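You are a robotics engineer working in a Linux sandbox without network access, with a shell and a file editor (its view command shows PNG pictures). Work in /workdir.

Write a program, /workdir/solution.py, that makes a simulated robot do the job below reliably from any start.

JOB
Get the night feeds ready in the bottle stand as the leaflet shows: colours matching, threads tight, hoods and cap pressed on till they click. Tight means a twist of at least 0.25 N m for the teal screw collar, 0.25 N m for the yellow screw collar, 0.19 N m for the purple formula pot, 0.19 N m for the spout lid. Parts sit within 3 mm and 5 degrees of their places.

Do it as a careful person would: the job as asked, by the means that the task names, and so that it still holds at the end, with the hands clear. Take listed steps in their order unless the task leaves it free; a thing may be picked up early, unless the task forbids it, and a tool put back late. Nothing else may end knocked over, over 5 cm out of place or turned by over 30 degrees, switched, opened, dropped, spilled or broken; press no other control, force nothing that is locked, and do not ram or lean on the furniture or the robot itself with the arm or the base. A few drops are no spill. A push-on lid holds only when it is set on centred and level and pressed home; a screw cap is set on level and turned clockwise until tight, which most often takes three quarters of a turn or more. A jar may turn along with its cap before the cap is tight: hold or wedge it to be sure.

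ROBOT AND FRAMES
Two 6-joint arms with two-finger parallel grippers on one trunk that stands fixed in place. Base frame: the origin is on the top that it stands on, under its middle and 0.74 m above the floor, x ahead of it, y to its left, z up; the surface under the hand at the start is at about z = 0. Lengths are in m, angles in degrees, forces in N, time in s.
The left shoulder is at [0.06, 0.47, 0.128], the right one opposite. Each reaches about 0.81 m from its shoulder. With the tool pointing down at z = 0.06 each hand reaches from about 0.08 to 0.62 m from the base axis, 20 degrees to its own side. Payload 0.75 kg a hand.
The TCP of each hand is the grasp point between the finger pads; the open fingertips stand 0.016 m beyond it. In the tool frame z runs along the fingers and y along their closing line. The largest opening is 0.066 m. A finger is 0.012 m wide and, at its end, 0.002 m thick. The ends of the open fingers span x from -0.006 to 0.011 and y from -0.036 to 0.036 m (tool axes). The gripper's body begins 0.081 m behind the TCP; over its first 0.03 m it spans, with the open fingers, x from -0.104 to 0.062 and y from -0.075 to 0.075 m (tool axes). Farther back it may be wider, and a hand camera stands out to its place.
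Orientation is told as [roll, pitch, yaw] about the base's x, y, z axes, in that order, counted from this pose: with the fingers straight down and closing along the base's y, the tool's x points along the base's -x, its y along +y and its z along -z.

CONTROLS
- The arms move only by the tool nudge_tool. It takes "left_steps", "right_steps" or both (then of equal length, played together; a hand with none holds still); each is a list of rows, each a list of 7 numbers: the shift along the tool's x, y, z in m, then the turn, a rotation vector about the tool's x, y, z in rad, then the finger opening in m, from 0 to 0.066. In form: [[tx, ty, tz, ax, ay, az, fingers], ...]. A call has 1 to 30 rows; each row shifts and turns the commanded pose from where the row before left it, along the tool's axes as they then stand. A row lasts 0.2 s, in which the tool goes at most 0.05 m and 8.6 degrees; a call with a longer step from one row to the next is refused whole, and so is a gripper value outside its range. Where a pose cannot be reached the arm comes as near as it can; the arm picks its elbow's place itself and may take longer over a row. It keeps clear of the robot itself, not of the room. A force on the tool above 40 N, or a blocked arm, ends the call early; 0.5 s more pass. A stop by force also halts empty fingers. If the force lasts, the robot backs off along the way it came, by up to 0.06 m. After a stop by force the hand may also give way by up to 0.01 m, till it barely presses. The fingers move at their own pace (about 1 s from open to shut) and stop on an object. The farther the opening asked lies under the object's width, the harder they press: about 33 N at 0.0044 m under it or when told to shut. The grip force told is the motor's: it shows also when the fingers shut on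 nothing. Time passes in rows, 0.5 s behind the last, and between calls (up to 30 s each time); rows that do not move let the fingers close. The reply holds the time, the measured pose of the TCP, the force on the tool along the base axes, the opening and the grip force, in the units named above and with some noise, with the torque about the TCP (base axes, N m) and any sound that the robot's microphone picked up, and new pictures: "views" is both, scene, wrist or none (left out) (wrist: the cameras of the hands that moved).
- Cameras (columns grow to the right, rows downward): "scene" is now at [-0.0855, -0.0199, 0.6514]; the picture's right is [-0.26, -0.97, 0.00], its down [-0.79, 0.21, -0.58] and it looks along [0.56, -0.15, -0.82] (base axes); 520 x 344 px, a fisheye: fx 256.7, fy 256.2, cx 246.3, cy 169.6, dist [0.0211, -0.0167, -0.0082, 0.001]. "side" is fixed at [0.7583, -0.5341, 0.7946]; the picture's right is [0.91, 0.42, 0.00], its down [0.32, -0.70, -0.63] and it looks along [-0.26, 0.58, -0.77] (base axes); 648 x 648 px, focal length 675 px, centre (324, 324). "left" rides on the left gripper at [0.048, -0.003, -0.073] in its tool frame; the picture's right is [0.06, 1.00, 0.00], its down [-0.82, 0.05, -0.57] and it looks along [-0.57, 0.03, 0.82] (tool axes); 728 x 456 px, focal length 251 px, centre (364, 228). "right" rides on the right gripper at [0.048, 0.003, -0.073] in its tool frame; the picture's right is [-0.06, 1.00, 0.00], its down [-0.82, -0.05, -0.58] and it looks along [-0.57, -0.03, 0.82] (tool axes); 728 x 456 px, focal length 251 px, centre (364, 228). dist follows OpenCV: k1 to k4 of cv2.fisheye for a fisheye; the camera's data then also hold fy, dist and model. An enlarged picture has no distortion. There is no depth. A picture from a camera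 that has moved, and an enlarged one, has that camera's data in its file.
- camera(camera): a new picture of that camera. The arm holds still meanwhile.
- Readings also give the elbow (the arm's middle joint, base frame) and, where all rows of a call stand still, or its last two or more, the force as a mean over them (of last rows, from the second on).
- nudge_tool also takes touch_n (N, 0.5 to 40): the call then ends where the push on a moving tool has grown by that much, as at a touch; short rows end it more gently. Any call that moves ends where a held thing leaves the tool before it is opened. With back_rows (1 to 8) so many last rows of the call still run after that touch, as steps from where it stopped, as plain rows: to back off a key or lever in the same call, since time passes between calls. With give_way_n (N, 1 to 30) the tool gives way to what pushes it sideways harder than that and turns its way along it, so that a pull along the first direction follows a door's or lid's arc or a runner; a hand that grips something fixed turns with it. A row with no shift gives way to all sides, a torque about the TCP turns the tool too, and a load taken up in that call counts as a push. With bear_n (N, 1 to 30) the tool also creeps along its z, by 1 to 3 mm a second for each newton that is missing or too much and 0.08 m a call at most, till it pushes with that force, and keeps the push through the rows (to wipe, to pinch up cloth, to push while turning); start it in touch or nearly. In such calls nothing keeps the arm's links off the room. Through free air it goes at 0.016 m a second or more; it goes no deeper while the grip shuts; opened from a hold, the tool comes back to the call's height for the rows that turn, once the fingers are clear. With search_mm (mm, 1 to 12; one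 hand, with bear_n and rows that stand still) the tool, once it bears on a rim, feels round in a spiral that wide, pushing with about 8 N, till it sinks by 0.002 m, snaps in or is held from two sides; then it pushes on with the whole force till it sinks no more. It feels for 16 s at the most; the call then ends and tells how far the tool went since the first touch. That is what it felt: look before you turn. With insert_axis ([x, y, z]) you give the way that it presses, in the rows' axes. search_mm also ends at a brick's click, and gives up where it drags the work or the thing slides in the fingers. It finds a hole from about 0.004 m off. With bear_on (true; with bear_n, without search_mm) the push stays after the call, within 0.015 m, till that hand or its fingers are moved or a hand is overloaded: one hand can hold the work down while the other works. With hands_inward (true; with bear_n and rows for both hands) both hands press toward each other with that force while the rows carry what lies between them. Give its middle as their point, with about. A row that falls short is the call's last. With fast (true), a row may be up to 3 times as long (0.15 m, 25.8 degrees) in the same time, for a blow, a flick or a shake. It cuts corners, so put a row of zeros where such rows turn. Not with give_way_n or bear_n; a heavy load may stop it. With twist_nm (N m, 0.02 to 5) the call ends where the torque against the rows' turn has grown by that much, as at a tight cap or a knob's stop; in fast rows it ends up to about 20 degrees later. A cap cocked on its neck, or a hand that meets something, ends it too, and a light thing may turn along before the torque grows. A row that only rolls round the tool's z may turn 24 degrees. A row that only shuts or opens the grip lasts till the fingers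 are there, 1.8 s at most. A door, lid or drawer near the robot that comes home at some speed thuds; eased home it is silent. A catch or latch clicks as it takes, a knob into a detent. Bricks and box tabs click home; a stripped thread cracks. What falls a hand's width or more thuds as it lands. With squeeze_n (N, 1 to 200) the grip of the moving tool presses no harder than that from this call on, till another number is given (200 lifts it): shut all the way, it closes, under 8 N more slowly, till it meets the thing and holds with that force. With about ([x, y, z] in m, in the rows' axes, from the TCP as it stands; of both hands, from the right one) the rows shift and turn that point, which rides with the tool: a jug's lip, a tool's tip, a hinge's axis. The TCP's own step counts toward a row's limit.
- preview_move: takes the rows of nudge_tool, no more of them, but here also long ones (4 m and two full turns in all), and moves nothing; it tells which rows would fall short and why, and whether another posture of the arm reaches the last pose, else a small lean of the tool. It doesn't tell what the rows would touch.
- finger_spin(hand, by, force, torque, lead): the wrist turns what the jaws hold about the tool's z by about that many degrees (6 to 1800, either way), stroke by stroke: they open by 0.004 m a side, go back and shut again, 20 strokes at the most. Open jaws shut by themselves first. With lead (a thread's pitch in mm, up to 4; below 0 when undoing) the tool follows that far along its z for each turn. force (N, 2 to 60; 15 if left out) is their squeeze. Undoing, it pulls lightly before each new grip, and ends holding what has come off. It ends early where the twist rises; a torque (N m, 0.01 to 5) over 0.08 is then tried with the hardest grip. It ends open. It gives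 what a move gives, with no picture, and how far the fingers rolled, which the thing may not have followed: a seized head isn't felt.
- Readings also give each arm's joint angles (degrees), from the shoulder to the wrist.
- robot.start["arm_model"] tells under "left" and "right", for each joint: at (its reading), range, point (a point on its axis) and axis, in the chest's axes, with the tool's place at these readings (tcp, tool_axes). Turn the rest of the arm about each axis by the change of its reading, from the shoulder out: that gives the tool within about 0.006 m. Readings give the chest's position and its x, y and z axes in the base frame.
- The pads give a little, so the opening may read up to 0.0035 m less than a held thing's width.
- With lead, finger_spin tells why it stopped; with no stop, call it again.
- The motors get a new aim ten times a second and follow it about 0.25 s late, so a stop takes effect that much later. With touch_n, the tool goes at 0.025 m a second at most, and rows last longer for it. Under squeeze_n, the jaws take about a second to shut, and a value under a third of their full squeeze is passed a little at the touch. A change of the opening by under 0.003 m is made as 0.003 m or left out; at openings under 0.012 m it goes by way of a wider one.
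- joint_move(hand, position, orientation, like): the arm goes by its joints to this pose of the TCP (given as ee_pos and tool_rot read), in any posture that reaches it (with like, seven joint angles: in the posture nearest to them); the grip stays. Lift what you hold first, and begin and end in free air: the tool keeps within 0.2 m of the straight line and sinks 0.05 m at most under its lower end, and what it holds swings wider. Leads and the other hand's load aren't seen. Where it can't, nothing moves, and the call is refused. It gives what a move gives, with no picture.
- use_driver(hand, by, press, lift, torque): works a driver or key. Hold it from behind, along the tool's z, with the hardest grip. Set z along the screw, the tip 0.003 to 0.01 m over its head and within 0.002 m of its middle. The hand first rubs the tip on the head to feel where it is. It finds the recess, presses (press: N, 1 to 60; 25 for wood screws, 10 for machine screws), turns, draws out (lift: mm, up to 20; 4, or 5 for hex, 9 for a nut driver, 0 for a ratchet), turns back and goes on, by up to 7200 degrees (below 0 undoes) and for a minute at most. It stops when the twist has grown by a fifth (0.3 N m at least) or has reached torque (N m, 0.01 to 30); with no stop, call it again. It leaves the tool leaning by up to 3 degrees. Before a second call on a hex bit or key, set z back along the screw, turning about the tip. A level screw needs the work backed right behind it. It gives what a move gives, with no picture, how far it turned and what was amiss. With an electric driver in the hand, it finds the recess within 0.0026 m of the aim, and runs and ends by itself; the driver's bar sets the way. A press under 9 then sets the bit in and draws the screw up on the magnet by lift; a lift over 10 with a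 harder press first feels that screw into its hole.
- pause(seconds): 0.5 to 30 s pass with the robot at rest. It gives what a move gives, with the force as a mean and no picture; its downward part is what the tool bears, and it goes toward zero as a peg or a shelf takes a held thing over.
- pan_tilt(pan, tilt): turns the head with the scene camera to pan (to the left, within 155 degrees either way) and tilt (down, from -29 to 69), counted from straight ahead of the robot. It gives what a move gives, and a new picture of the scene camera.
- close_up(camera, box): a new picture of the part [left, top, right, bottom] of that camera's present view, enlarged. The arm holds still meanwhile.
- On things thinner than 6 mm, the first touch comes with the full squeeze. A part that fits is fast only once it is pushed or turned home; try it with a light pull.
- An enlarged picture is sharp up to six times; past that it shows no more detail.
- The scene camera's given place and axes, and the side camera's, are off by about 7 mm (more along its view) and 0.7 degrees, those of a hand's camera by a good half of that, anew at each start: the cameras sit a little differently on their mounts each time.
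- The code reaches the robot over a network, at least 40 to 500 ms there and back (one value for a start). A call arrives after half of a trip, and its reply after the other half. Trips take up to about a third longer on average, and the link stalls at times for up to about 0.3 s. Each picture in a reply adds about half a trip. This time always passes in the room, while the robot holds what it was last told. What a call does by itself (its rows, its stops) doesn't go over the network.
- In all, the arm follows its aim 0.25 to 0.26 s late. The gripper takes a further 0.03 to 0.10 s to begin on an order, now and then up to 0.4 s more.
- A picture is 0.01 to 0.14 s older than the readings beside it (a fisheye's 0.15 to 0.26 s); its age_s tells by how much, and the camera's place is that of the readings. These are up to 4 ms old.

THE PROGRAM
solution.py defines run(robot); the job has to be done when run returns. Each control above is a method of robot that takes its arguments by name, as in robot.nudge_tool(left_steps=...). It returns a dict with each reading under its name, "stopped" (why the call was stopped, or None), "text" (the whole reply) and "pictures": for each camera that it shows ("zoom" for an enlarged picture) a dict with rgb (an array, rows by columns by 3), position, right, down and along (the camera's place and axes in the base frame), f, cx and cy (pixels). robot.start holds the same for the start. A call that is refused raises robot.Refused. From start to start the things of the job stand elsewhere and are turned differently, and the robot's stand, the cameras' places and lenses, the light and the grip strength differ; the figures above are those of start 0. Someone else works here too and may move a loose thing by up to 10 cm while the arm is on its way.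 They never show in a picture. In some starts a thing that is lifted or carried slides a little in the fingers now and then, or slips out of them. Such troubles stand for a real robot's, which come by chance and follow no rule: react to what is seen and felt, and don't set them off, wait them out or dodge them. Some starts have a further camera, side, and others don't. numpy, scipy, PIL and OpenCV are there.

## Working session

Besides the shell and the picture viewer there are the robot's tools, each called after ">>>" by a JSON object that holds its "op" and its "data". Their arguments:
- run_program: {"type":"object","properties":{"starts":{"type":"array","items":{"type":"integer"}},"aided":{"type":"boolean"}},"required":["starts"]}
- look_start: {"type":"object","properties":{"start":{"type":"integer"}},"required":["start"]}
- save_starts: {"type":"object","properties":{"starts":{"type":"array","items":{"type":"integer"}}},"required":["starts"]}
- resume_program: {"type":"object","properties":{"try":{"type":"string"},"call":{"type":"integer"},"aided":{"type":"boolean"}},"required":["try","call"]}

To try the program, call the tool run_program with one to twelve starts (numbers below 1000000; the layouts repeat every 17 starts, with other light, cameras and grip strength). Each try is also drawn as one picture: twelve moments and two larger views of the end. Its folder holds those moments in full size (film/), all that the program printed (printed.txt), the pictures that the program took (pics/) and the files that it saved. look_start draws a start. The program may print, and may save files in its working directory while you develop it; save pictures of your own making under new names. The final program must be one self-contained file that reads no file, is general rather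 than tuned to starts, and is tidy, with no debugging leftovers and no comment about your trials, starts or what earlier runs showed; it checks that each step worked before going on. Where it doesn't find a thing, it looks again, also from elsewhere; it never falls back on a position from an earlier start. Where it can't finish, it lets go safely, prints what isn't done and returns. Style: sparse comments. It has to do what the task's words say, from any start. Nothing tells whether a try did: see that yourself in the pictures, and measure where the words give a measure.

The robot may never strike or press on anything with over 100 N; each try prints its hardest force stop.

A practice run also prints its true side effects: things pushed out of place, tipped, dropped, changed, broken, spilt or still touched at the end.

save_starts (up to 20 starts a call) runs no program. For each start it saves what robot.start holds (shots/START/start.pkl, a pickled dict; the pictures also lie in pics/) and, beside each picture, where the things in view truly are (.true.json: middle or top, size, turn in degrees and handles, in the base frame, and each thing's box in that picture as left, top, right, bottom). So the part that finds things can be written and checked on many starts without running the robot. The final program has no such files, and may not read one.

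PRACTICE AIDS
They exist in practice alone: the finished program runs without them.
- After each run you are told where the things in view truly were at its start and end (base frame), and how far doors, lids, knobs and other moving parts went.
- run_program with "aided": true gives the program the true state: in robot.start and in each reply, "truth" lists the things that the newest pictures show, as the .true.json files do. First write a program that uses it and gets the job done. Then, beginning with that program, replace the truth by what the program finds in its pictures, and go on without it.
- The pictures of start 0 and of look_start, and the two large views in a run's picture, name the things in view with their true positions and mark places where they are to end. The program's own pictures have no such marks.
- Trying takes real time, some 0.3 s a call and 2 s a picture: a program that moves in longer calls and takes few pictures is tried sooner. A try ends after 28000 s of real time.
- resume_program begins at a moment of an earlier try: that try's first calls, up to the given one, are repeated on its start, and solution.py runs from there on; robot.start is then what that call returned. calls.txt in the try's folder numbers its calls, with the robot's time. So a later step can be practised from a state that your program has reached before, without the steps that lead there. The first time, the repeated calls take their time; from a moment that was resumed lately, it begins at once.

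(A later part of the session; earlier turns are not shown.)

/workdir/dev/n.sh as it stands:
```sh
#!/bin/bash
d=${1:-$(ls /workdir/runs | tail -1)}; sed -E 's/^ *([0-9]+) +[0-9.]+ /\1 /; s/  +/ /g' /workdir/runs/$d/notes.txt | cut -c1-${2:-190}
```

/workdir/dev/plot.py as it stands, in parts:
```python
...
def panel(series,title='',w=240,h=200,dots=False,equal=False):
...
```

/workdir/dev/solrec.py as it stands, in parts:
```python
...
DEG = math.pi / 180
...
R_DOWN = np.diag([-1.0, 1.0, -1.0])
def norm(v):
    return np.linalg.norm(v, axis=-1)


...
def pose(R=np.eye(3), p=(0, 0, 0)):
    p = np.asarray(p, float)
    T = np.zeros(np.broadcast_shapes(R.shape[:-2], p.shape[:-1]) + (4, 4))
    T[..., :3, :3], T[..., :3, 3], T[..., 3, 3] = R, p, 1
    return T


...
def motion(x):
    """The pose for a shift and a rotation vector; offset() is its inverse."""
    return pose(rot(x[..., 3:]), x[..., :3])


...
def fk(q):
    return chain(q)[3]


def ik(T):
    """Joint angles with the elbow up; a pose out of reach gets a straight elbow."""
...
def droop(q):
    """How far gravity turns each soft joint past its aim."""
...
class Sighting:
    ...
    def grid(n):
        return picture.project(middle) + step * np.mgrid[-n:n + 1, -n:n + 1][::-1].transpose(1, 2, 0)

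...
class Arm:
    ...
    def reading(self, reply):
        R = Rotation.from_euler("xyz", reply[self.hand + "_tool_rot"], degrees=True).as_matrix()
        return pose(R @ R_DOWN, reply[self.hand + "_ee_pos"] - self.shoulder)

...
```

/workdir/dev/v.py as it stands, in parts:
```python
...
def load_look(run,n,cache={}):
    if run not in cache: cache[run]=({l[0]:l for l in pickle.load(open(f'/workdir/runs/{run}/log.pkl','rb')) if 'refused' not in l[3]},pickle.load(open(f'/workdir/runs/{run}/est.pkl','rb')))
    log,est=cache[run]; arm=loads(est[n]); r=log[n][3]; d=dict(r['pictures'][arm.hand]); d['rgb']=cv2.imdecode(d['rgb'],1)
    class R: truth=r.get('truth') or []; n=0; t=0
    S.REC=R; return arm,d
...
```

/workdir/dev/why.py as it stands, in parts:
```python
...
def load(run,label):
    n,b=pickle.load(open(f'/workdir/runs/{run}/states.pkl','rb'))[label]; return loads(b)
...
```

```bash
cd /workdir && dev/n.sh 025_start15 230 | sed -n 62,90p; cat dev/v.py
```

```text
82 SITS yellow bottle [-0.8 0.4 -0.3] 0.5
82 SNAP teal-vent-0
82 PLAN yellow bottle left 35 w40 25.0
84 look bottle s0.81/110 t0.2 true[528, 143, 62] err[-6.5 -4.9 -0.0] T0 y167 
85 glide 31.3 left [1.7 -0.9 0.9] f [-8.0 5.0 -0.6]
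86 look bottle s0.81/119 t0.2 true[528, 143, 62] err[-6.5 -4.9 0.0] T0 y167 
87 glide 30.6 left [-0.2 -0.3 0.4] f [-8.2 5.2 -0.3]
88 look bottle s0.83/102 t0.2 true[528, 143, 62] err[-6.5 -4.9 -0.0] T0 y167 
89 grip 0.031 {'squeeze_n': 25} 0.0409 22.8
90 TEXT stopped in row 6 (left hand): the held thing left the tool; the commanded pose is now the measured one ['stopped in row 6 (left hand): the held thing left the tool; the commanded pose is now the measured one']
90 SETBACK ('teal', 'vent') the left arm stopped in row 6 (left hand): the held thing left the tool
90 SNAP rec90
91 grip 0.06 {} 0.0604 0.1
97 RECOVERED astray [] seats [('teal bottle', 'teal ring')]
97 bottle UNSEEN s0.00/0 t0.1 true[529, -28, 62] err[-6.8 -4.7 -0.2] T0 y157 | vent s0.87/49 t1.2 true[608, -174, 45] err[-8.0 -5.4 -0.2] T0 y-8 | vent s0.87/49 t1.4 true[598, -254, 45] err[-9.5 -4.2 -0.1] T0 y-8
97 SNAP teal-vent-1
97 PLAN yellow bottle left 30 w54 23.0
99 look bottle UNSEEN s0.33/127 t8.5 true[528, 143, 62] err[-2.1 -3.8 36.4] T0 y164 
99 SETBACK ('teal', 'vent') the yellow bottle is not where it was
99 SNAP rec99
104 RECOVERED astray [] seats [('teal bottle', 'teal ring')]
104 bottle UNSEEN s0.00/0 t0.1 true[529, -28, 62] err[-6.8 -4.7 -0.2] T0 y157 | vent s0.87/51 t1.2 true[608, -174, 45] err[-8.2 -5.4 -0.3] T0 y-8 | vent s0.87/49 t1.4 true[598, -254, 45] err[-9.6 -4.2 -0.2] T0 y-8
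104 SNAP teal-vent-2
104 PLAN yellow bottle left 30 w40 24.0
106 look bottle UNSEEN s0.34/104 t8.7 true[528, 143, 62] err[-2.0 -3.8 36.3] T0 y164 
106 SETBACK ('teal', 'vent') the yellow bottle is not where it was
106 SNAP rec106
110 RECOVERED astray [] seats [('teal bottle', 'teal ring')]
110 bottle UNSEEN s0.00/0 t0.2 true[529, -28, 62] err[-6.8 -4.7 -0.2] T0 y157 | vent s0.87/51 t1.2 true[608, -174, 45] err[-8.1 -5.4 -0.4] T0 y-8 | vent s0.87/49 t1.5 true[598, -254, 45] err[-9.7 -4.3 -0.3] T0 y-8
import sys,pickle,solrec as S
from solrec import *
from t1 import overlay
from plot import grid
def load_look(run,n,cache={}):
    if run not in cache: cache[run]=({l[0]:l for l in pickle.load(open(f'/workdir/runs/{run}/log.pkl','rb')) if 'refused' not in l[3]},pickle.load(open(f'/workdir/runs/{run}/est.pkl','rb')))
    log,est=cache[run]; arm=loads(est[n]); r=log[n][3]; d=dict(r['pictures'][arm.hand]); d['rgb']=cv2.imdecode(d['rgb'],1)
    class R: truth=r.get('truth') or []; n=0; t=0
    S.REC=R; return arm,d
def looks(run): return sorted(pickle.load(open(f'/workdir/runs/{run}/est.pkl','rb')))
if __name__=='__main__':
    a=sys.argv[1:]; crop=[x for x in a if ',' in x]; raw='raw' in a; ims=[]
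    box=[int(v) for v in crop[0].split(',')] if crop else (200,40,530,330)
    for x in a:
        if 'start' in x: run=x
        elif x.isdigit():
            arm,d=load_look(run,int(x)); p=arm.shoot(d); arm.world.observe(p); k=660/(box[2]-box[0])
            im=overlay(p,arm.world,k) if not raw else cv2.resize(np.clip(p.image[...,::-1]*1.1,0,255).astype(np.uint8),None,fx=k,fy=k,interpolation=cv2.INTER_CUBIC)
            im=im[int(box[1]*k):int(box[3]*k),int(box[0]*k):int(box[2]*k)].copy(); cv2.putText(im,x,(5,20),0,.7,(255,255,255),2); ims.append(im)
    grid(ims,2,'m.png')
```

```bash
cd /workdir && cat src/c_vision.py
```

```text
# ---------------------------------------------------------------- pictures

# One finger in the tool frame, y counted from its half of the opening.
FINGER_OUTLINE = MM * np.array([[16.8, 23, -30], [7.5, 3.3, 16.1], [7.5, 0, 16.1], [-1.9, 0, 16.1],
                                [-25.3, 6.5, -48]])
FINGER_HULL = np.vstack([FINGER_OUTLINE, MM * np.array([
    [32, 7, -48], [32, 32, -48], [-27, 7, -52], [-27, 32, -52], [25, 8, -68], [25, 32, -68],
    [-20, 8, -72], [-20, 32, -72]])])


def fingers(points, gap):
    return [(points + [0, gap / 2, 0]) * [1, side, 1] for side in (-1, 1)]


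def ramp(x):
    return np.clip(x + 0.5, 0, 1)


class Picture:
    def __init__(self, data, camera):
        self.camera = camera
        self.f = float(data["f"])
        self.centre = np.array([data["cx"], data["cy"]], float) - 0.5
        u, _, vt = np.linalg.svd(np.array([data["right"], data["down"], data["along"]], float).T)
        self.told = pose(u @ vt, data["position"])
        self.image = cv2.GaussianBlur((data["rgb"] * camera.balance).astype(np.float32), (0, 0), 0.7)
        self.hsv = cv2.cvtColor(cv2.GaussianBlur(self.image, (0, 0), 0.6), cv2.COLOR_RGB2HSV)
        self.size = np.array(self.image.shape[1::-1])
        self.covered = np.zeros(self.image.shape[:2], np.float32)
        self.gap = math.inf
        self.mount = np.eye(4)
        self.maps = {}

    def view(self, x):
        return self.camera.view(x, self.told)

    def project(self, points):
        return self.centre + self.f * points[..., :2] / np.maximum(points[..., 2:], 2 * MM)

    def rays(self, uv):
        return np.concatenate([(uv - self.centre) / self.f, np.ones(uv.shape[:-1] + (1,))], -1)

    def inside(self, uv, margin=0):
        return np.all((uv >= margin) & (uv <= self.size - 1 - margin), -1)

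    def sample(self, layer, uv):
        if not len(uv):
            return np.zeros(uv.shape[:-1] + layer.shape[2:])
        flat = uv.astype(np.float32).reshape(len(uv), -1, 2)
        found = cv2.remap(layer, flat, None, cv2.INTER_LINEAR, borderMode=cv2.BORDER_REPLICATE)
        return found.reshape(uv.shape[:-1] + layer.shape[2:])

    def likeness(self, colour):
        """How well each pixel matches the colour, from 0 to 1."""
        if colour not in self.maps:
            hue, width, s0, s1, v0, v1 = COLOURS[colour]
            h, s, v = np.moveaxis(self.hsv, -1, 0)
            self.maps[colour] = (ramp((width - np.abs((h - hue + 180) % 360 - 180)) / (0.35 * width))
                                 * ramp((s - s0) / 0.1) * ramp((s1 - s) / 0.1)
                                 * ramp((v - v0) / 20) * ramp((v1 - v) / 20)).astype(np.float32)
        return self.maps[colour]

    def cover_fingers(self, mount, gap):
        self.mount, self.gap = mount, gap
        for hull in fingers(FINGER_HULL, gap):
            uv = np.clip(self.project(apply(inv(mount), hull)), -9999, 9999).astype(np.int32)
            cv2.fillConvexPoly(self.covered, cv2.convexHull(uv), 1.0)
        self.covered = cv2.dilate(self.covered, np.ones((7, 7)))

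    def behind_fingers(self, points):
        between = np.abs(apply(self.mount, points)[:, 1]) < self.gap / 2 - 2 * MM
        return (self.sample(self.covered, self.project(points)) > 0.5) & ~between

    def pixel_rates(self, points, normals):
        """Pixels gained along the normals for a shift of the points (camera frame)."""
        depth = points[:, 2:]
        return self.f / depth * np.c_[normals, -(normals * points[:, :2]).sum(1) / depth[:, 0]]

    def normals(self, points, tangents):
        t = unit(self.project(points + 1e-4 * tangents) - self.project(points))
        return np.c_[t[:, 1], -t[:, 0]]


def white_balance(pictures):
    """Gains that make the trays, the least coloured part of the work area, a grey of 110."""
    grid = np.mgrid[0.36:0.65:0.005, -0.42:0.46:0.005, 0:1].reshape(3, -1).T
    pixels = []
    for picture in pictures:
        points = apply(inv(picture.told), grid)
        uv = picture.project(points)
        uv = uv[picture.inside(uv) & (points[:, 2] > 0.05) & (norm(points) < 1.1)]
        pixels.append(picture.sample(picture.image, uv)[picture.sample(picture.covered, uv) < 0.5])
    pixels = np.vstack(pixels)
    pixels = pixels[pixels.max(1) > 0.45 * np.median(pixels.max(1))]
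    saturation = 1 - pixels.min(1) / pixels.max(1)
    return 110 / np.median(pixels[saturation <= np.quantile(saturation, 0.2)], 0)


def find_mount(picture, nominal, gap):
    """The hand camera's true pose in the tool frame, from the outline of the black fingers."""
    points, tangents = [], []
    for side, corners in zip((-1, 1), fingers(FINGER_OUTLINE, gap)):
        for a, count, end in ((0, 24, 0.95), (2, 6, 0.85), (3, 24, 0.7)):
            edge = corners[a + 1] - corners[a]
            points.append(corners[a] + np.linspace(0.1, end, count)[:, None] * edge)
            tangents.append(np.tile(-side * edge, (count, 1)))
    points, tangents = np.vstack(points), np.vstack(tangents)
    prior = np.diag(1 / np.r_[[3.5 * MM] * 3, [0.3 * DEG] * 3] ** 2)
    brightness, x = picture.image.max(-1), np.zeros(6)
    for reach in (30, 25, 20, 12, 8, 5, 3, 2, 2):
        view = inv(nominal @ motion(x))
        seen = apply(view, points)
        uv, normals = picture.project(seen), picture.normals(seen, tangents @ view[:3, :3].T)
        t = np.arange(-reach - 2, reach + 2.1, 0.5)
        line = picture.sample(brightness, uv[:, None] + t[:, None] * normals[:, None])
        rise = (line[:, 6:-2] - line[:, 2:-6]) * (line[:, :-8] < 75)
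        best = rise.argmax(1)
        error, strength = t[4:-4][best], np.clip(rise.max(1) / 25, 0, 1)
        rates = picture.pixel_rates(seen, normals)
        J, sigma, step = -np.c_[rates, np.cross(seen, rates)], max(reach / 4, 0.7), np.zeros(6)
        for _ in range(5):
            weight = strength / (sigma ** 2 + (error - J @ step) ** 2)
            step = np.linalg.solve(prior + J.T @ (J * weight[:, None]), J.T @ (weight * error) - prior @ x)
        x += step
    return nominal @ motion(x), np.mean(strength * (np.abs(error) < 1.1))


def nearest_hits(rays, bodies):
    """For each ray the depth, the body and whether its own colour shows; bodies are (thing, pose)."""
    depth, who = np.full(len(rays), np.inf), np.full(len(rays), -1)
    own, directions = np.zeros(len(rays), bool), unit(rays)
    for k, (thing, A) in enumerate(bodies):
        shape = thing.shape
        middle = A[:3, :3] @ shape.middle + A[:3, 3]
        near = np.nonzero(middle @ middle - (directions @ middle) ** 2 < 1.04 * shape.bound ** 2)[0]
        if len(near):
            t, strip = shape.cast(inv(A)[:3, 3], rays[near] @ A[:3, :3])
            front = t < depth[near]
            depth[near[front]], who[near[front]], own[near[front]] = t[front], k, shape.own[strip[front]]
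    return depth, who, own


def in_view(picture, shape, A):
    middle = A[:3, :3] @ shape.middle + A[:3, 3]
    return middle[2] > 0.03 and picture.inside(picture.project(middle), -shape.bound * picture.f / middle[2])


class Outline:
    """The edges of a thing that should show in a picture. Normals point away from its colour."""

    def __init__(self, picture, thing, A, others):
        self.picture, self.colour = picture, thing.colour
        distance = norm(A[:3, :3] @ thing.shape.middle + A[:3, 3])
        points, tangents = thing.shape.edges(inv(A)[:3, 3], max(3.5 * distance / picture.f, 1.3 * MM))
        seen = apply(A, points)
        uv, normals = picture.project(seen), picture.normals(seen, tangents @ A[:3, :3].T)
        aside = np.maximum(0.4 * MM * picture.f / np.maximum(seen[:, 2:], MM), 0.6) * normals
        bodies = [(thing, A)] + others
        hits = nearest_hits(picture.rays(np.vstack([uv - aside, uv + aside, uv])), bodies)
        depth, who, own = [layer.reshape(3, -1) for layer in hits]
        alike = own & np.array([other.colour == thing.colour for other, _ in bodies])[who]
        keep = (picture.inside(uv, 4) & (seen[:, 2] > 0.02) & (depth[2] > seen[:, 2] - 1.5 * MM)
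                & ((who == 0) & own)[:2].any(0) & ~picture.behind_fingers(seen))
        normals[alike[1] & ~alike[0]] *= -1
        self.points, self.uv, self.normals = points[keep], uv[keep], normals[keep]
        self.outer = ~(alike[0] & alike[1])[keep]

    def candidates(self, reach):
        """Offsets and strengths of the edges that lie along each normal."""
        picture, n = self.picture, self.normals
        t = np.arange(-reach - 3, reach + 4.0)
        line = self.uv[:, None] + t[:, None] * n[:, None]
        band = line[:, :, None] + np.c_[-n[:, 1], n[:, 0]][:, None, None] * np.array([[-1.2], [0], [1.2]])
        rgb = picture.sample(picture.image, band).mean(2)
        shade = "shaded " + self.colour if "shaded " + self.colour in COLOURS else self.colour
        loose, like = [picture.sample(picture.likeness(c), band).mean(2) for c in (shade, self.colour)]
        within, beyond = np.maximum(loose[:, :-6], loose[:, 1:-5]), np.minimum(like[:, 6:], like[:, 5:-1])
        slope = norm(rgb[:, 2:] - rgb[:, :-2])[:, 2:-2] / 2
        contrast = (slope / (0.03 * rgb.max(-1)[:, 3:-3] + 2)) ** 2
        outer = within * (1 - (0.3 if self.colour == "grey" else 0.95) * beyond)
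        strength = np.where(self.outer[:, None], outer, 0.4 * within * beyond) * contrast / (1 + contrast)
        a, b, c = slope[:, :-2], slope[:, 1:-1], slope[:, 2:]
        between = np.clip(0.5 * (a - c) / np.minimum(a - 2 * b + c, -1e-6), -0.5, 0.5)
        return t[4:-4] + between, strength[:, 1:-1] * (b >= a) * (b > c) * picture.inside(line[:, 4:-4], 1)

    def best_shift(self, spread):
        """The shift of the whole outline, within this covariance, that best parts its colour off."""
        reach = np.minimum(3.5 * np.sqrt(np.diag(spread)), 90)
        step = max(1.5, reach.max() / 25)
        shifts = np.mgrid[-reach[0]:reach[0]:step, -reach[1]:reach[1]:step].reshape(2, -1).T
        like = cv2.GaussianBlur(self.picture.likeness(self.colour), (0, 0), step / 2)
        some = np.nonzero(self.outer)[0][::1 + self.outer.sum() // 80]
        uv, n = self.uv[some, None] + shifts, (1 + step) * self.normals[some, None]
        score = (self.picture.sample(like, uv - n) - self.picture.sample(like, uv + n)).mean(0)
        return shifts[np.argmax(score - 0.01 * (shifts @ np.linalg.inv(spread) * shifts).sum(1))]


class Sighting:
    """A thing's pose in the camera frame, fitted to its edges from a guess with a covariance.
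    H and g give the cost of small moves from that pose, support the share of edges found."""

    def __init__(self, picture, thing, guess, spread, others):
        self.A, self.support, self.edges, self.shown = guess, 0.0, 0, 0.0
        line = Outline(picture, thing, guess, others)
        self.edges = line.outer.sum()
        if self.edges < 10:
            return
        x, middle = np.zeros(6), np.tile(line.points.mean(0), (2, 1))
        J = self.rates(picture, middle, np.eye(2))
        pixels = J @ spread @ J.T + np.eye(2)
        if np.trace(pixels) > 4.0 ** 2 and thing.colour != "grey":
            x = spread @ J.T @ np.linalg.solve(pixels, line.best_shift(pixels))
        width = np.clip(math.sqrt(np.trace(pixels)), 2.0, 0.04 * np.ptp(line.uv, axis=0).max() + 1.5)
        for width in np.geomspace(width, 1.1, 2 + int(width > 2.5) + int(width > 4.5)):
            self.A = guess @ motion(x)
            line = Outline(picture, thing, self.A, others)
            if line.outer.sum() < 10:
                return
            offsets, strength = line.candidates(int(2.5 * width + 3))
            for _ in range(4):
                self.A = guess @ motion(x)
                now = ((picture.project(apply(self.A, line.points)) - line.uv) * line.normals).sum(1)
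                error = offsets - now[:, None]
                match = strength * np.exp(-0.5 * (error / width) ** 2)
                found = match.sum(1)
                error, found = (match * error).sum(1) / (found + 1e-9), found / (found + 0.15)
                J, weight = self.rates(picture, line.points, line.normals), found / width ** 2
                self.H, self.g = J.T @ (J * weight[:, None]), J.T @ (weight * error)
                x = np.linalg.solve(np.eye(6) + spread @ self.H, spread @ (self.g + self.H @ x))
        self.edges, self.support = line.outer.sum(), found[line.outer].mean()
        self.line = line

    def rates(self, picture, points, normals):
        rates = picture.pixel_rates(apply(self.A, points), normals) @ self.A[:3, :3]
        return np.c_[rates, np.cross(points, rates)]


def match_colour(picture, thing, A, like, others, reach):
    """Slides the thing's coloured area over the picture: the best score and its shift in pixels."""
    shape = thing.shape
    middle = A[:3, :3] @ shape.middle + A[:3, 3]
    radius = shape.bound * picture.f * norm(middle) / middle[2] ** 2
    step = radius / 22
    half, slide = 26, int(reach * picture.f / middle[2] / step) + 1

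    def grid(n):
        return picture.project(middle) + step * np.mgrid[-n:n + 1, -n:n + 1][::-1].transpose(1, 2, 0)

    _, _, own = nearest_hits(picture.rays(grid(half).reshape(-1, 2)), [(thing, A)])
    own = own.reshape(2 * half + 1, -1).astype(np.float32)
    around = cv2.dilate(own, np.ones((9, 9))) - cv2.dilate(own, np.ones((2, 2)))
    uv = grid(half + slide)
    depth, _, _ = nearest_hits(picture.rays(uv.reshape(-1, 2)), others)
    free = ((depth.reshape(uv.shape[:2]) > middle[2]) & picture.inside(uv)
            & (picture.sample(picture.covered, uv) < 0.5)).astype(np.float32)
    seen = picture.sample(like, uv) * free
    hit, shown, spill = [cv2.matchTemplate(a, b, cv2.TM_CCORR) for a, b in
                         ((seen, own), (free, own), (seen, around))]
    score = hit / (0.75 * shown + 0.25 * own.sum() + 1.5 * spill + 1)
    row, column = np.unravel_index(score.argmax(), score.shape)
    return score[row, column], step * (np.array([column, row]) - slide)
```

```bash
cd /workdir && dev/n.sh 025_start0 250 | sed -n 738,790p
```

```text
805 look pot s0.78/100 t1.4 true[360, 29, 59] err[-3.8 -5.4 1.2] T0 y45 | pot s0.83/133 t1.5 true[360, 29, 21] err[-3.8 -6.2 -0.5] T0 y-165 
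805 SNAP pink-lid-0
805 PLAN white lid left 30 w21 24.0
808 look lid s0.86/97 t0.3 true[567, 410, 23] err[0.7 -9.9 -0.3] T0 y90 | pot UNSEEN s0.78/100 t1.4 true[360, 29, 59] err[-3.8 -5.4 1.2] T0 y45 
809 glide 29.1 left [0.2 -0.9 0.3] f [-7.9 2.0 0.6]
810 look lid s0.86/119 t0.3 true[567, 410, 23] err[0.7 -9.9 -0.3] T0 y90 | pot UNSEEN s0.78/100 t1.4 true[360, 29, 59] err[-3.8 -5.4 1.2] T0 y45 
811 glide 29.9 left [1.3 -1.5 0.1] f [-8.2 2.1 1.3]
812 look lid s0.86/151 t0.2 true[567, 410, 23] err[0.7 -9.9 -0.3] T0 y90 | pot UNSEEN s0.78/100 t1.4 true[360, 29, 59] err[-3.8 -5.4 1.2] T0 y45 
813 trim [1.5 -1.2 0.4] [-0.2 -0.4 -0.1] -> [-0.1 0.5 -0.5] [0.1 0.0 0.4] [ 0 0 0 -1 -1 1]
814 grip 0.011800000000000001 {'squeeze_n': 25} 0.0198 21.9
815 glide 30.0 left [0.8 -0.3 0.7] f [0.1 -0.7 -5.3]
816 look lid s0.84/120 t0.4 true[566, 411, 53] err[0.6 -9.6 -0.9] T0 y90 | pot UNSEEN s0.78/100 t1.4 true[360, 29, 59] err[-3.8 -5.4 1.2] T0 y45 
818 look lid s0.83/120 t1.0 true[360, 35, 128] err[-3.9 -6.7 0.4] T1 y39 | pot s0.71/86 t1.4 true[360, 29, 59] err[-3.1 -7.6 1.6] T0 y45 
819 trim [0.6 -6.2 2.2] [-0.2 -0.8 0.0] -> [-1.7 -1.7 -0.5] [0.7 0.2 -0.0] [-1 0 0 1 -1 -1]
820 glide 20.6 left [-2.9 -1.3 -2.3] f [1.6 -0.5 3.5]
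821 look lid s0.78/119 t1.7 true[363, 30, 112] err[-3.9 -6.9 0.7] T2 y39 | pot s0.69/92 t2.0 true[360, 29, 59] err[-2.8 -8.1 1.7] T0 y45 
822 trim [-2.7 -1.2 -2.0] [-0.0 -0.5 0.0] -> [-2.5 -0.7 -1.6] [0.0 -0.4 0.1] [-1 0 1 1 -1 -1]
823 trim [-2.5 -0.7 -1.6] [0.0 -0.4 0.1] -> [-1.9 -1.3 -1.1] [-0.0 -0.5 0.2] [-1 0 1 1 -1 -1]
824 trim [-1.9 -1.3 -1.1] [-0.0 -0.5 0.2] -> [-0.9 -2.1 -0.4] [-0.3 -0.7 0.2] [-1 0 0 1 -1 -1]
825 trim [-0.9 -2.1 -0.4] [-0.3 -0.7 0.2] -> [-0.9 -2.0 -0.7] [-0.3 -0.7 0.2] [-1 0 0 1 -1 -1]
826 glide 13.0 left [-4.1 -0.8 -4.8] f [1.8 -0.5 6.0]
827 look lid s0.79/117 t2.3 true[365, 29, 103] err[-4.8 -6.6 0.6] T2 y39 | pot s0.65/87 t2.3 true[361, 28, 59] err[-3.5 -7.3 1.9] T1 y44 
828 stroke 0 off [-1.2 2.2 -0.2] f [7.3 -7.7 2.5] -0.1 0.07 0.0198
829 look lid s0.84/117 t2.5 true[364, 31, 103] err[-4.7 -6.6 0.5] T3 y39 | pot s0.62/91 t2.9 true[360, 30, 60] err[-2.4 -9.1 0.9] T1 y44 
830 grip 0.0408 {} 0.0407 0.1
831 look lid UNSEEN s0.38/141 t2.5 true[356, 28, 98] err[3.3 -3.6 5.5] T64 y58 | pot s0.63/86 t3.2 true[361, 30, 59] err[-3.2 -9.0 2.1] T0 y45 
832 glide 60.0 left [-0.6 0.2 -2.3] f [5.2 -8.3 0.2]
833 look lid s0.56/96 t2.4 true[356, 28, 98] err[2.1 -4.2 5.3] T64 y58 | pot s0.51/58 t3.4 true[361, 30, 59] err[-3.0 -8.9 2.1] T0 y45 
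833 SITS white lid [1.3 -2.3 48.3] 3.0
833 SCREW white lid 31.0 [('right', 60, 345), ('left', 40, 217)] 90
836 look lid UNSEEN s0.51/76 t3.1 true[356, 28, 98] err[1.0 -4.4 3.8] T64 y58 | pot s0.77/87 t2.9 true[361, 30, 21] err[-2.7 -9.8 0.6] T0 y-164 
837 glide 31.6 left [-1.6 -1.0 -1.1] f [-6.0 -7.3 2.1]
838 look lid UNSEEN s0.42/105 t2.6 true[356, 28, 98] err[1.2 -4.4 3.6] T64 y58 | pot s0.83/157 t2.3 true[361, 30, 21] err[-3.0 -9.3 0.7] T0 y-164 
839 glide 31.6 left [-0.4 -1.1 0.0] f [-5.4 -7.5 3.3]
840 look lid UNSEEN s0.41/60 t2.3 true[356, 28, 98] err[1.4 -4.4 3.7] T64 y58 | pot s0.80/168 t1.9 true[361, 30, 21] err[-3.3 -9.0 0.7] T0 y-164 
841 grip 0.0 {'squeeze_n': 200} 0.0511 32.8
842 stroke 0 off [0.3 0.2 -0.7] f [-3.2 -5.9 6.4] -0.11 0.09 0.0511
843 look lid UNSEEN s0.41/56 t7.4 true[357, 30, 98] err[4.8 7.7 9.8] T65 y59 | pot UNSEEN s0.77/126 t7.1 true[362, 31, 21] err[-1.3 -3.6 7.4] T0 y-165 
845 look lid s0.50/115 t11.3 true[357, 30, 98] err[3.4 9.0 9.9] T65 y59 | pot s0.56/51 t10.8 true[362, 32, 21] err[-1.5 -8.3 7.6] T1 y-165 
846 glide 27.7 left [0.3 -0.4 0.2] f [-0.2 -0.6 4.0]
847 look lid s0.54/135 t12.2 true[356, 31, 98] err[3.9 7.6 9.5] T65 y59 | pot s0.54/47 t11.5 true[363, 32, 21] err[-2.4 -9.3 7.1] T1 y-165 
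848 glide 30.4 left [1.6 -0.6 2.6] f [-4.4 6.4 1.7]
849 look lid UNSEEN s0.46/149 t8.2 true[360, 32, 99] err[-3.2 0.7 7.6] T56 y52 | pot s0.73/24 t7.4 true[363, 32, 21] err[-3.2 -8.8 4.9] T1 y-165 
850 trim [-1.4 -7.1 1.0] [4.6 -2.1 0.8] -> [-1.0 -2.8 1.5] [0.6 0.1 1.3] [-1 1 -1 1 1 1]
851 trim [-1.0 -2.8 1.5] [0.6 0.1 1.3] -> [-2.2 -3.1 2.2] [0.0 -0.1 0.8] [-1 1 -1 -1 1 1]
852 trim [-2.2 -3.1 2.2] [0.0 -0.1 0.8] -> [-1.1 -2.9 2.5] [-0.2 -0.4 0.6] [-1 0 -1 -1 1 1]
853 trim [-1.1 -2.9 2.5] [-0.2 -0.4 0.6] -> [-1.5 -2.4 0.9] [-0.1 -0.2 0.6] [-1 0 -1 1 1 -1]
854 grip 0.0 {'squeeze_n': 200} 0.0475 32.8
854 SETBACK ('pink', 'lid') the fingers did not close on the white lid
854 SNAP rec854
855 grip 0.066 {} 0.0655 0.0
859 look lid UNSEEN s0.39/86 t5.7 true[369, -202, 121] err[-3.9 -1.9 4.8] T49 y70 | pot s0.81/126 t6.5 true[362, -196, 44] err[-6.9 -5.3 1.1] T7 y-135 
860 trim [7.1 0.3 5.8] [-2.8 -5.9 -0.0] -> [1.8 2.0 2.7] [-0.3 -0.3 -0.8] [ 1 -1 0 -1 -1 -1]
```

```bash
cd /workdir && dev/n.sh 025_start15 250 | sed -n 296,345p
```

```text
332 look lid s0.83/114 t0.9 true[388, 1, 105] err[-8.3 -3.3 1.5] T1 y41 | pot s0.60/66 t1.3 true[388, 2, 59] err[-6.5 -5.0 0.5] T0 y73 
333 trim [1.5 -0.9 3.0] [-1.3 -1.4 -0.0] -> [1.8 -0.7 4.4] [-0.9 -0.8 0.5] [ 0 -1 1 1 -1 1]
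334 trim [1.8 -0.7 4.4] [-0.9 -0.8 0.5] -> [0.1 -0.7 2.9] [-0.7 -0.5 0.1] [ 0 -1 0 1 -1 -1]
335 trim [0.1 -0.7 2.9] [-0.7 -0.5 0.1] -> [0.0 -0.4 2.3] [-0.7 -0.5 0.0] [ 0 -1 0 -1 -1 -1]
336 glide 9.7 left [-0.3 0.6 -3.4] f [6.3 -7.6 3.2]
337 look lid s0.82/115 t0.4 true[388, 1, 99] err[-7.3 -3.7 2.0] T1 y41 | pot UNSEEN s0.39/92 t1.6 true[389, 1, 59] err[-7.4 -4.1 0.5] T0 y73 
338 stroke 0 off [-2.0 0.8 -0.1] f [6.8 -8.2 4.6] -0.1 0.08 0.0201
339 look lid s0.83/117 t1.0 true[387, 2, 100] err[-7.8 -3.7 1.1] T1 y42 | pot UNSEEN s0.32/69 t1.9 true[388, 2, 60] err[-6.6 -5.0 -0.6] T1 y73 
340 grip 0.0408 {} 0.0409 0.0
341 look lid s0.77/144 t0.3 true[389, 2, 99] err[-8.4 -3.8 2.0] T0 y42 | pot s0.50/76 t1.8 true[389, 2, 59] err[-7.7 -4.9 0.2] T0 y74 
342 glide 60.0 left [1.2 -1.6 7.0] f [5.8 -7.8 -0.1]
343 look lid s0.79/98 t0.3 true[389, 2, 99] err[-8.3 -3.9 2.0] T0 y42 | pot UNSEEN s0.50/75 t1.7 true[389, 2, 59] err[-7.9 -4.8 0.1] T0 y74 
343 SITS white lid [0.8 -0.3 48.0] 1.9
343 SCREW white lid 32.0 [('right', 60, 15), ('left', 35, 240)] 90
346 look lid s0.64/92 t1.5 true[389, 2, 99] err[-8.5 -3.4 0.5] T0 y42 | pot s0.78/109 t1.9 true[389, 2, 21] err[-7.2 -4.8 -0.8] T0 y-178 
347 glide 29.2 left [1.4 0.8 2.4] f [-9.0 -7.3 2.5]
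348 look lid s0.73/106 t1.1 true[389, 2, 99] err[-8.4 -3.4 0.4] T0 y42 | pot s0.78/175 t1.7 true[389, 2, 21] err[-7.3 -4.7 -0.6] T0 y-178 
349 trim [0.6 2.2 3.5] [0.1 0.3 -0.1] -> [1.4 0.5 1.1] [0.1 -0.3 0.1] [ 0 0 -1 1 1 1]
350 glide 29.5 left [1.2 0.4 1.7] f [-8.7 -8.0 2.7]
351 look lid s0.65/92 t0.9 true[389, 2, 99] err[-8.3 -3.7 0.3] T0 y42 | pot s0.74/160 t1.5 true[389, 2, 21] err[-7.4 -4.6 -0.6] T0 y-178 
352 trim [0.1 1.6 2.2] [0.4 0.0 -0.0] -> [0.2 -0.8 0.2] [-0.2 0.1 0.4] [ 0 0 0 1 -1 -1]
353 grip 0.0 {'squeeze_n': 200} 0.0518 28.8
354 stroke 0 off [-0.1 0.0 0.3] f [1.8 2.6 4.3] 0.08 0.02 0.0518
355 look lid s0.54/92 t1.0 true[388, 2, 99] err[-7.4 -4.1 0.6] T1 y43 | pot s0.79/122 t1.7 true[389, 2, 21] err[-7.1 -4.8 -0.4] T1 y-177 
357 look lid s0.86/117 t1.0 true[388, 1, 100] err[-7.4 -3.3 -0.3] T1 y43 | pot s0.56/46 t1.7 true[389, 2, 21] err[-7.2 -4.4 -0.4] T1 y-177 MISSED cream teat
358 glide 30.0 left [-0.2 2.0 -0.8] f [-5.0 8.8 -0.5]
359 look lid s0.80/151 t1.0 true[388, 1, 100] err[-7.4 -3.4 -0.1] T1 y43 | pot s0.48/40 t1.8 true[389, 2, 21] err[-7.2 -4.3 -0.4] T1 y-177 MISSED cream teat
360 glide 30.0 left [-1.0 0.7 -1.0] f [-4.7 8.1 0.5]
361 look lid s0.77/170 t1.1 true[388, 1, 100] err[-7.4 -3.6 -0.0] T1 y43 | pot UNSEEN s0.40/28 t1.8 true[389, 2, 21] err[-7.2 -4.3 -0.3] T1 y-177 MISSED blue vent cream teat
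362 grip 0.0 {'squeeze_n': 200} 0.0525 28.9
363 stroke -14 off [-0.2 1.1 0.3] f [4.6 -9.3 2.3] 0.14 -0.01 0.0525
364 stroke -15 off [-0.0 0.4 -0.1] f [6.0 -9.8 3.0] 0.07 0.01 0.0525
365 stroke -15 off [0.1 0.5 -0.2] f [-5.2 4.4 4.5] 0.04 0.05 0.0525
366 stroke -15 off [0.2 0.1 -0.1] f [-6.3 4.3 4.7] 0.14 0.02 0.0521
367 stroke -15 off [0.4 0.0 -0.2] f [-8.8 5.1 6.6] 0.16 -0.01 0.0521
368 stroke -15 off [0.3 0.4 -0.1] f [-8.9 4.9 7.1] 0.15 0.04 0.0525
370 grip 0.066 {} 0.066 0.1
372 look lid s0.75/170 t2.0 true[388, 1, 99] err[-9.3 -3.2 1.4] T1 y-47 | pot s0.45/39 t2.5 true[389, 1, 21] err[-7.7 -3.3 0.1] T1 y-177 MISSED blue vent cream teat
373 grip 0.0 {'squeeze_n': 200} 0.0525 28.5
374 stroke -15 off [0.5 0.9 -0.4] f [5.3 -9.1 2.5] 0.09 0.03 0.0525
375 stroke -15 off [0.2 1.1 0.1] f [3.9 -8.2 2.2] 0.02 0.03 0.0525
376 stroke -15 off [0.7 0.2 -0.2] f [-5.8 5.0 4.1] 0.15 -0.02 0.0525
377 stroke -15 off [0.5 0.4 0.1] f [-5.4 4.4 5.9] 0.15 -0.01 0.0525
378 stroke -15 off [1.0 0.1 -0.1] f [-7.6 4.8 5.8] 0.18 0.04 0.0525
379 stroke -15 off [-0.1 0.6 -0.1] f [-9.1 4.9 6.6] 0.16 0.01 0.0525
381 grip 0.066 {} 0.066 0.1
383 look lid s0.76/170 t2.1 true[387, 1, 99] err[-8.6 -3.3 1.1] T1 y-137 | pot UNSEEN s0.59/49 t2.6 true[389, 2, 22] err[-7.8 -4.3 -1.0] T1 y-177 MISSED blue vent cream teat
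384 grip 0.0 {'squeeze_n': 200} 0.0525 29.0
385 stroke -15 off [0.4 1.5 -0.0] f [5.7 -9.8 2.5] 0.11 0.0 0.0525
386 stroke -15 off [0.5 0.8 -0.3] f [1.2 -3.6 0.2] 0.08 0.02 0.0525
```

```bash
cd /workdir/dev && cat > j1.py <<'E'
import sys,pickle
from solrec import *
from v import load_look
run=sys.argv[1]; a,b=int(sys.argv[2]),int(sys.argv[3])
est=pickle.load(open(f'/workdir/runs/{run}/est.pkl','rb'))
log={l[0]:l for l in pickle.load(open(f'/workdir/runs/{run}/log.pkl','rb')) if 'refused' not in l[3]}
arm,_=load_look(run,a); aim=arm.aim; h=arm.hand
np.set_printoptions(formatter={'float':lambda v:f'{v:6.2f}'})
print('trim',arm.trim/DEG)
for n in range(a,b+1):
    _,name,kw,r,_=log[n]
    if name=='nudge_tool' and h+'_steps' in kw:
        for row in kw[h+'_steps']: aim=aim@motion(np.array(row[:6]))
        q=ik(arm.reading(r)); c=ik(aim)
        print(n,len(kw[h+'_steps']),'q',q/DEG,'cmd+sag-q',(c+droop(q)-q)/DEG,np.array(r[h+'_ft_force']))
E
python j1.py 025_start0 812 829; cat ../src/a_geometry.py | sed -n 60,168p
```

```text
trim [[  0.00   0.00   0.00   0.00   0.00   0.00]
 [ -0.12  -0.00  -0.07  -0.08   0.00  -0.07]
 [ -0.01  -0.16   0.44   0.05  -0.10  -0.02]]
813 3 q [ -7.05  20.66 101.89   1.01  29.04  -0.31] cmd+sag-q [  0.03  -0.06   0.15   0.16  -0.27  -0.24] [ -3.30  -0.60  -0.80]
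814 1 q [ -6.92  20.58 101.90   1.08  29.12  -0.26] cmd+sag-q [ -0.10   0.02   0.14   0.09  -0.35  -0.29] [ -1.90   1.00  -0.70]
815 6 q [ -6.93  17.83  99.67   1.14  34.49  -0.08] cmd+sag-q [ -0.00  -0.85   0.13  -0.17  -0.36   0.05] [ -0.30  -0.30  -6.10]
817 24 q [-53.95  15.14  88.76  -3.10  47.03   6.35] cmd+sag-q [ -0.63   0.74  -0.27   0.39  -0.51  -0.99] [ -4.90   8.90  -1.30]
819 4 q [-54.22  15.12  88.79  -2.63  45.57   5.87] cmd+sag-q [ -0.59   0.03   0.01   0.13  -0.15  -0.24] [  1.30  -1.50  -0.30]
820 6 q [-54.25  16.39  90.42  -2.43  42.85   5.79] cmd+sag-q [ -0.68   0.87   0.27   0.28   0.11  -0.68] [  1.90   0.30   3.30]
822 4 q [-54.28  16.40  90.62  -2.60  42.45   5.90] cmd+sag-q [ -0.69  -0.00   0.60   0.47  -0.30  -0.54] [  4.00  -4.30   1.80]
823 4 q [-54.24  16.34  90.77  -2.84  42.48   6.20] cmd+sag-q [ -0.73   0.06   0.45   0.70  -0.34  -0.82] [  4.90  -5.50   0.80]
824 3 q [-54.29  16.38  90.69  -2.73  42.91   6.08] cmd+sag-q [ -0.66  -0.04   0.08   0.53  -0.55  -0.58] [ -1.30   1.50  -3.20]
825 3 q [-54.30  16.38  90.63  -2.73  42.97   6.06] cmd+sag-q [ -0.66   0.00   0.06   0.57  -0.50  -0.64] [ -0.20   0.20  -2.10]
826 6 q [-54.27  16.78  91.99  -2.32  40.16   6.08] cmd+sag-q [ -0.77   0.91   0.92   0.34  -0.55  -0.90] [  1.70  -0.60   4.60]
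828 4 q [-54.47  16.22  92.97  -1.46  39.39   5.42] cmd+sag-q [ -0.66  -0.04   0.59   0.03   0.32  -0.63] [  7.90  -7.90   2.20]
    return pose(T[..., :3, :3], T[..., :3, 3] + shift)


def motion(x):
    """The pose for a shift and a rotation vector; offset() is its inverse."""
    return pose(rot(x[..., 3:]), x[..., :3])


def offset(T):
    turn = Rotation.from_matrix(T[..., :3, :3].reshape(-1, 3, 3)).as_rotvec()
    return np.concatenate([T[..., :3, 3], turn.reshape(T.shape[:-2] + (3,))], -1)


def align(a, b):
    """The least rotation that takes direction a to direction b."""
    v = np.cross(a, b)
    axis = unit(v) if norm(v) > 1e-9 else np.array([1.0, 0.0, 0.0])
    return rot(axis * math.atan2(norm(v), a @ b))


def blend(A, B, shares):
    shares = np.asarray(shares, float)[..., None]
    return pose(A[:3, :3] @ rot(shares * offset(inv(A) @ B)[3:]), A[:3, 3] + shares * (B - A)[:3, 3])


def spun(T, angle):
    return T @ pose(rot_about(2, angle))


def spun_like(T, other):
    """The pose T, turned about its own z to lie as near to the other as it can."""
    return pose(align(other[:3, 2], T[:3, 2]) @ other[:3, :3], T[:3, 3])


def along(T, distance):
    return moved(T, distance * T[..., :3, 2])


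def tilt_of(T):
    return np.arccos(np.clip(T[..., 2, 2], -1, 1))


def lean(azimuth, tilt):
    """Tool axes with the fingers tilted from straight down toward the azimuth, camera below."""
    return rot_about(2, azimuth) @ rot_about(1, -np.asarray(tilt)) @ R_DOWN


# ---------------------------------------------------------------- kinematics

UPPER_ARM, FOREARM, HAND, ELBOW_BEND = 0.30585, 0.30, 0.1997, math.atan2(0.05955, 0.3)
JOINT_LOW = DEG * np.array([-120, -90, 24, -115, 12, -168])
JOINT_HIGH = DEG * np.array([120, 66, 165, 115, 120, 168])
MIRROR = {"left": np.array([-1, 1, 1, -1, 1, -1]), "right": np.ones(6)}


def chain(q):
    """Elbow, wrist, the six joint axes and the tool pose, from the shoulder."""
    frames = [rot_about(2, q[..., 0])]
    for j, axis in enumerate((1, 1, 2, 1, 2), 1):
        frames.append(frames[-1] @ rot_about(axis, q[..., j]))
    elbow = frames[1] @ (UPPER_ARM * np.array([math.sin(ELBOW_BEND), 0, math.cos(ELBOW_BEND)]))
    wrist = elbow + FOREARM * frames[2][..., 2]
    axes = np.stack([F[..., axis] for F, axis in zip(frames, (2, 1, 1, 2, 1, 2))], -2)
    return elbow, wrist, axes, pose(frames[5], wrist + HAND * frames[5][..., 2])


def fk(q):
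    return chain(q)[3]


def ik(T):
    """Joint angles with the elbow up; a pose out of reach gets a straight elbow."""
    x, y, z = np.moveaxis(T[..., :3, 3] - HAND * T[..., :3, 2], -1, 0)
    cosine = (x * x + y * y + z * z - UPPER_ARM ** 2 - FOREARM ** 2) / (2 * UPPER_ARM * FOREARM)
    fold = np.arccos(np.clip(cosine, -1, 1))
    q0 = np.arctan2(y, x)
    rise = np.arctan2(FOREARM * np.sin(fold), UPPER_ARM + FOREARM * np.cos(fold))
    q1 = np.arctan2(np.hypot(x, y), z) - rise - ELBOW_BEND
    q2 = fold + ELBOW_BEND
    M = rot_about(1, -q1 - q2) @ rot_about(2, -q0) @ T[..., :3, :3]
    return np.stack([q0, q1, q2, np.arctan2(M[..., 1, 2], M[..., 0, 2]), tilt_of(M),
                     np.arctan2(M[..., 2, 1], -M[..., 2, 0])], -1)


def leeway(q):
    return np.minimum(q - JOINT_LOW, JOINT_HIGH - q).min(-1)


def mileage(path):
    """Distance gone at each point of a path of joint angles, with turns counted as well."""
    shifts = norm(np.diff(fk(path)[:, :3, 3], axis=0))
    return np.r_[0, np.cumsum(np.maximum(shifts, 0.2 * np.abs(np.diff(path, axis=0)).max(1)))]


def jacobian(q):
    elbow, wrist, axes, T = chain(q)
    pivots = np.array([np.zeros(3), np.zeros(3), elbow, wrist, wrist, wrist])
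    return np.vstack([np.cross(axes, T[:3, 3] - pivots).T, axes.T])


def droop(q):
    """How far gravity turns each soft joint past its aim."""
    elbow, wrist, _, T = chain(q)
    out = np.stack([np.cos(q[..., 0]), np.sin(q[..., 0]), 0 * q[..., 0]], -1)
    re, rw, rt = [(p * out).sum(-1) for p in (elbow, wrist, T[..., :3, 3])]
    return DEG * np.stack([0 * re, re + 1.25 * rw + 0.75 * rt, 1.45 * (rt - re),
                           0 * re, 0.08 + 1.2 * (rt - rw), 0 * re], -1)
```

```bash
cd /workdir/dev && cat > j2.py <<'E'
import sys,pickle
from solrec import *
import matplotlib
E
python j2.py 2>&1 | tail -1; sed -n 1,40p plot.py
```

```text
ModuleNotFoundError: No module named 'matplotlib'
import cv2,numpy as np
COL=[(200,0,0),(0,0,220),(0,150,0),(0,140,255),(160,0,160),(140,140,0),(0,0,0)]
def panel(series,title='',w=240,h=200,dots=False,equal=False):
    im=np.full((h,w,3),255,np.uint8)
    X=np.concatenate([np.asarray(s[0],float) for s in series]);Y=np.concatenate([np.asarray(s[1],float) for s in series])
    x0,x1,y0,y1=np.nanmin(X),np.nanmax(X)+1e-9,np.nanmin(Y),np.nanmax(Y)+1e-9
    f=lambda x,y:(int(8+(x-x0)/(x1-x0)*(w-16)),int(h-16-(y-y0)/(y1-y0)*(h-34)))
    if y0<0<y1: cv2.line(im,f(x0,0),f(x1,0),(200,200,200))
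    if x0<0<x1: cv2.line(im,f(0,y0),f(0,y1),(200,200,200))
    for s,c in zip(series,COL*5):
        P=[f(x,y) for x,y in zip(*s[:2]) if np.isfinite(x+y)]
        if not dots: cv2.polylines(im,[np.array(P)],False,c,1,cv2.LINE_AA)
        for p in P: cv2.circle(im,p,1,c,-1)
    cv2.putText(im,f'{title} y[{y0:.3g},{y1:.3g}]',(2,11),0,0.38,(0,0,0)); cv2.putText(im,f'x[{x0:.3g},{x1:.3g}]',(2,h-3),0,0.38,(0,0,0))
    cv2.rectangle(im,(0,0),(w-1,h-1),(0,0,0))
    return im
def grid(ims,cols,out):
    ims=list(ims); h=max(i.shape[0] for i in ims); w=max(i.shape[1] for i in ims)
    ims=[cv2.copyMakeBorder(i,0,h-i.shape[0],0,w-i.shape[1],cv2.BORDER_CONSTANT) for i in ims]
    while len(ims)%cols: ims.append(np.zeros_like(ims[0]))
    cv2.imwrite(out,np.vstack([np.hstack(ims[i:i+cols]) for i in range(0,len(ims),cols)]))
```

```bash
cd /workdir/dev && cat > j2.py <<'E'
import sys,pickle
from solrec import *
from plot import *
def track(run):
    log=[l for l in pickle.load(open(f'/workdir/runs/{run}/log.pkl','rb')) if 'refused' not in l[3]]
    out={'left':[],'right':[]}; aim={}; q={}
    def rd(r,h):
        R=Rotation.from_euler('xyz',r[h+'_tool_rot'],degrees=True).as_matrix(); return pose(R@R_DOWN,np.array(r[h+'_ee_pos'])-[0.06,0.47*(1 if h=='left' else -1),0.128])
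    for n,name,kw,r,_ in log:
        if 'left_ee_pos' not in r: continue
        for h in out:
            new=ik(rd(r,h))
            if name=='joint_move' and kw['hand']==h:
                aim[h]=pose(Rotation.from_euler('xyz',kw['orientation'],degrees=True).as_matrix()@R_DOWN,np.array(kw['position'])-[0.06,0.47*(1 if h=='left' else -1),0.128])
            if r.get('stopped'): aim.pop(h,None)
            if name=='nudge_tool' and h+'_steps' in kw and h in aim:
                cs=[ik(aim[h])]
                for row in kw[h+'_steps']: aim[h]=aim[h]@motion(np.array(row[:6])); cs.append(ik(aim[h]))
                if not any(kw[h+'_steps'][-1][:6]) and len(cs)>3:
                    out[h].append((n,r['time_s'],new/DEG,(new-q[h])/DEG,(cs[-1]+droop(new)-new)/DEG,(cs[-1]-cs[max(-7,-len(cs))])/DEG,r[h+'_finger_gap']))
            q[h]=new
    return out
if __name__=='__main__':
    ims=[]; j=int(sys.argv[1])
    for run in sys.argv[2:]:
        o=track(run)
        for h in o:
            t,q,dq,res,last=[np.array([x[i] for x in o[h]]) for i in range(1,6)]
            rr=norm(fk(q*DEG)[:,:2,3])
            up=(dq[:,j]>0.5)&(last[:,j]>0.3); dn=(dq[:,j]<-0.5)&(last[:,j]<-0.3); res=np.clip(res,-1.5,1.5)
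            for x,nm in ((t,'t'),(q[:,j],'q'),(rr,'r'),(np.log10(np.abs(dq[:,j])+1e-3),'logdq')): ims.append(panel([(x[up],res[up,j]),(x[dn],res[dn,j])],f'{run[-7:]} {h} {nm}',300,200,dots=True))
    grid(ims,4,'m.png')
E
python j2.py 0 025_start0 025_start15
```

```text
(no output)
```

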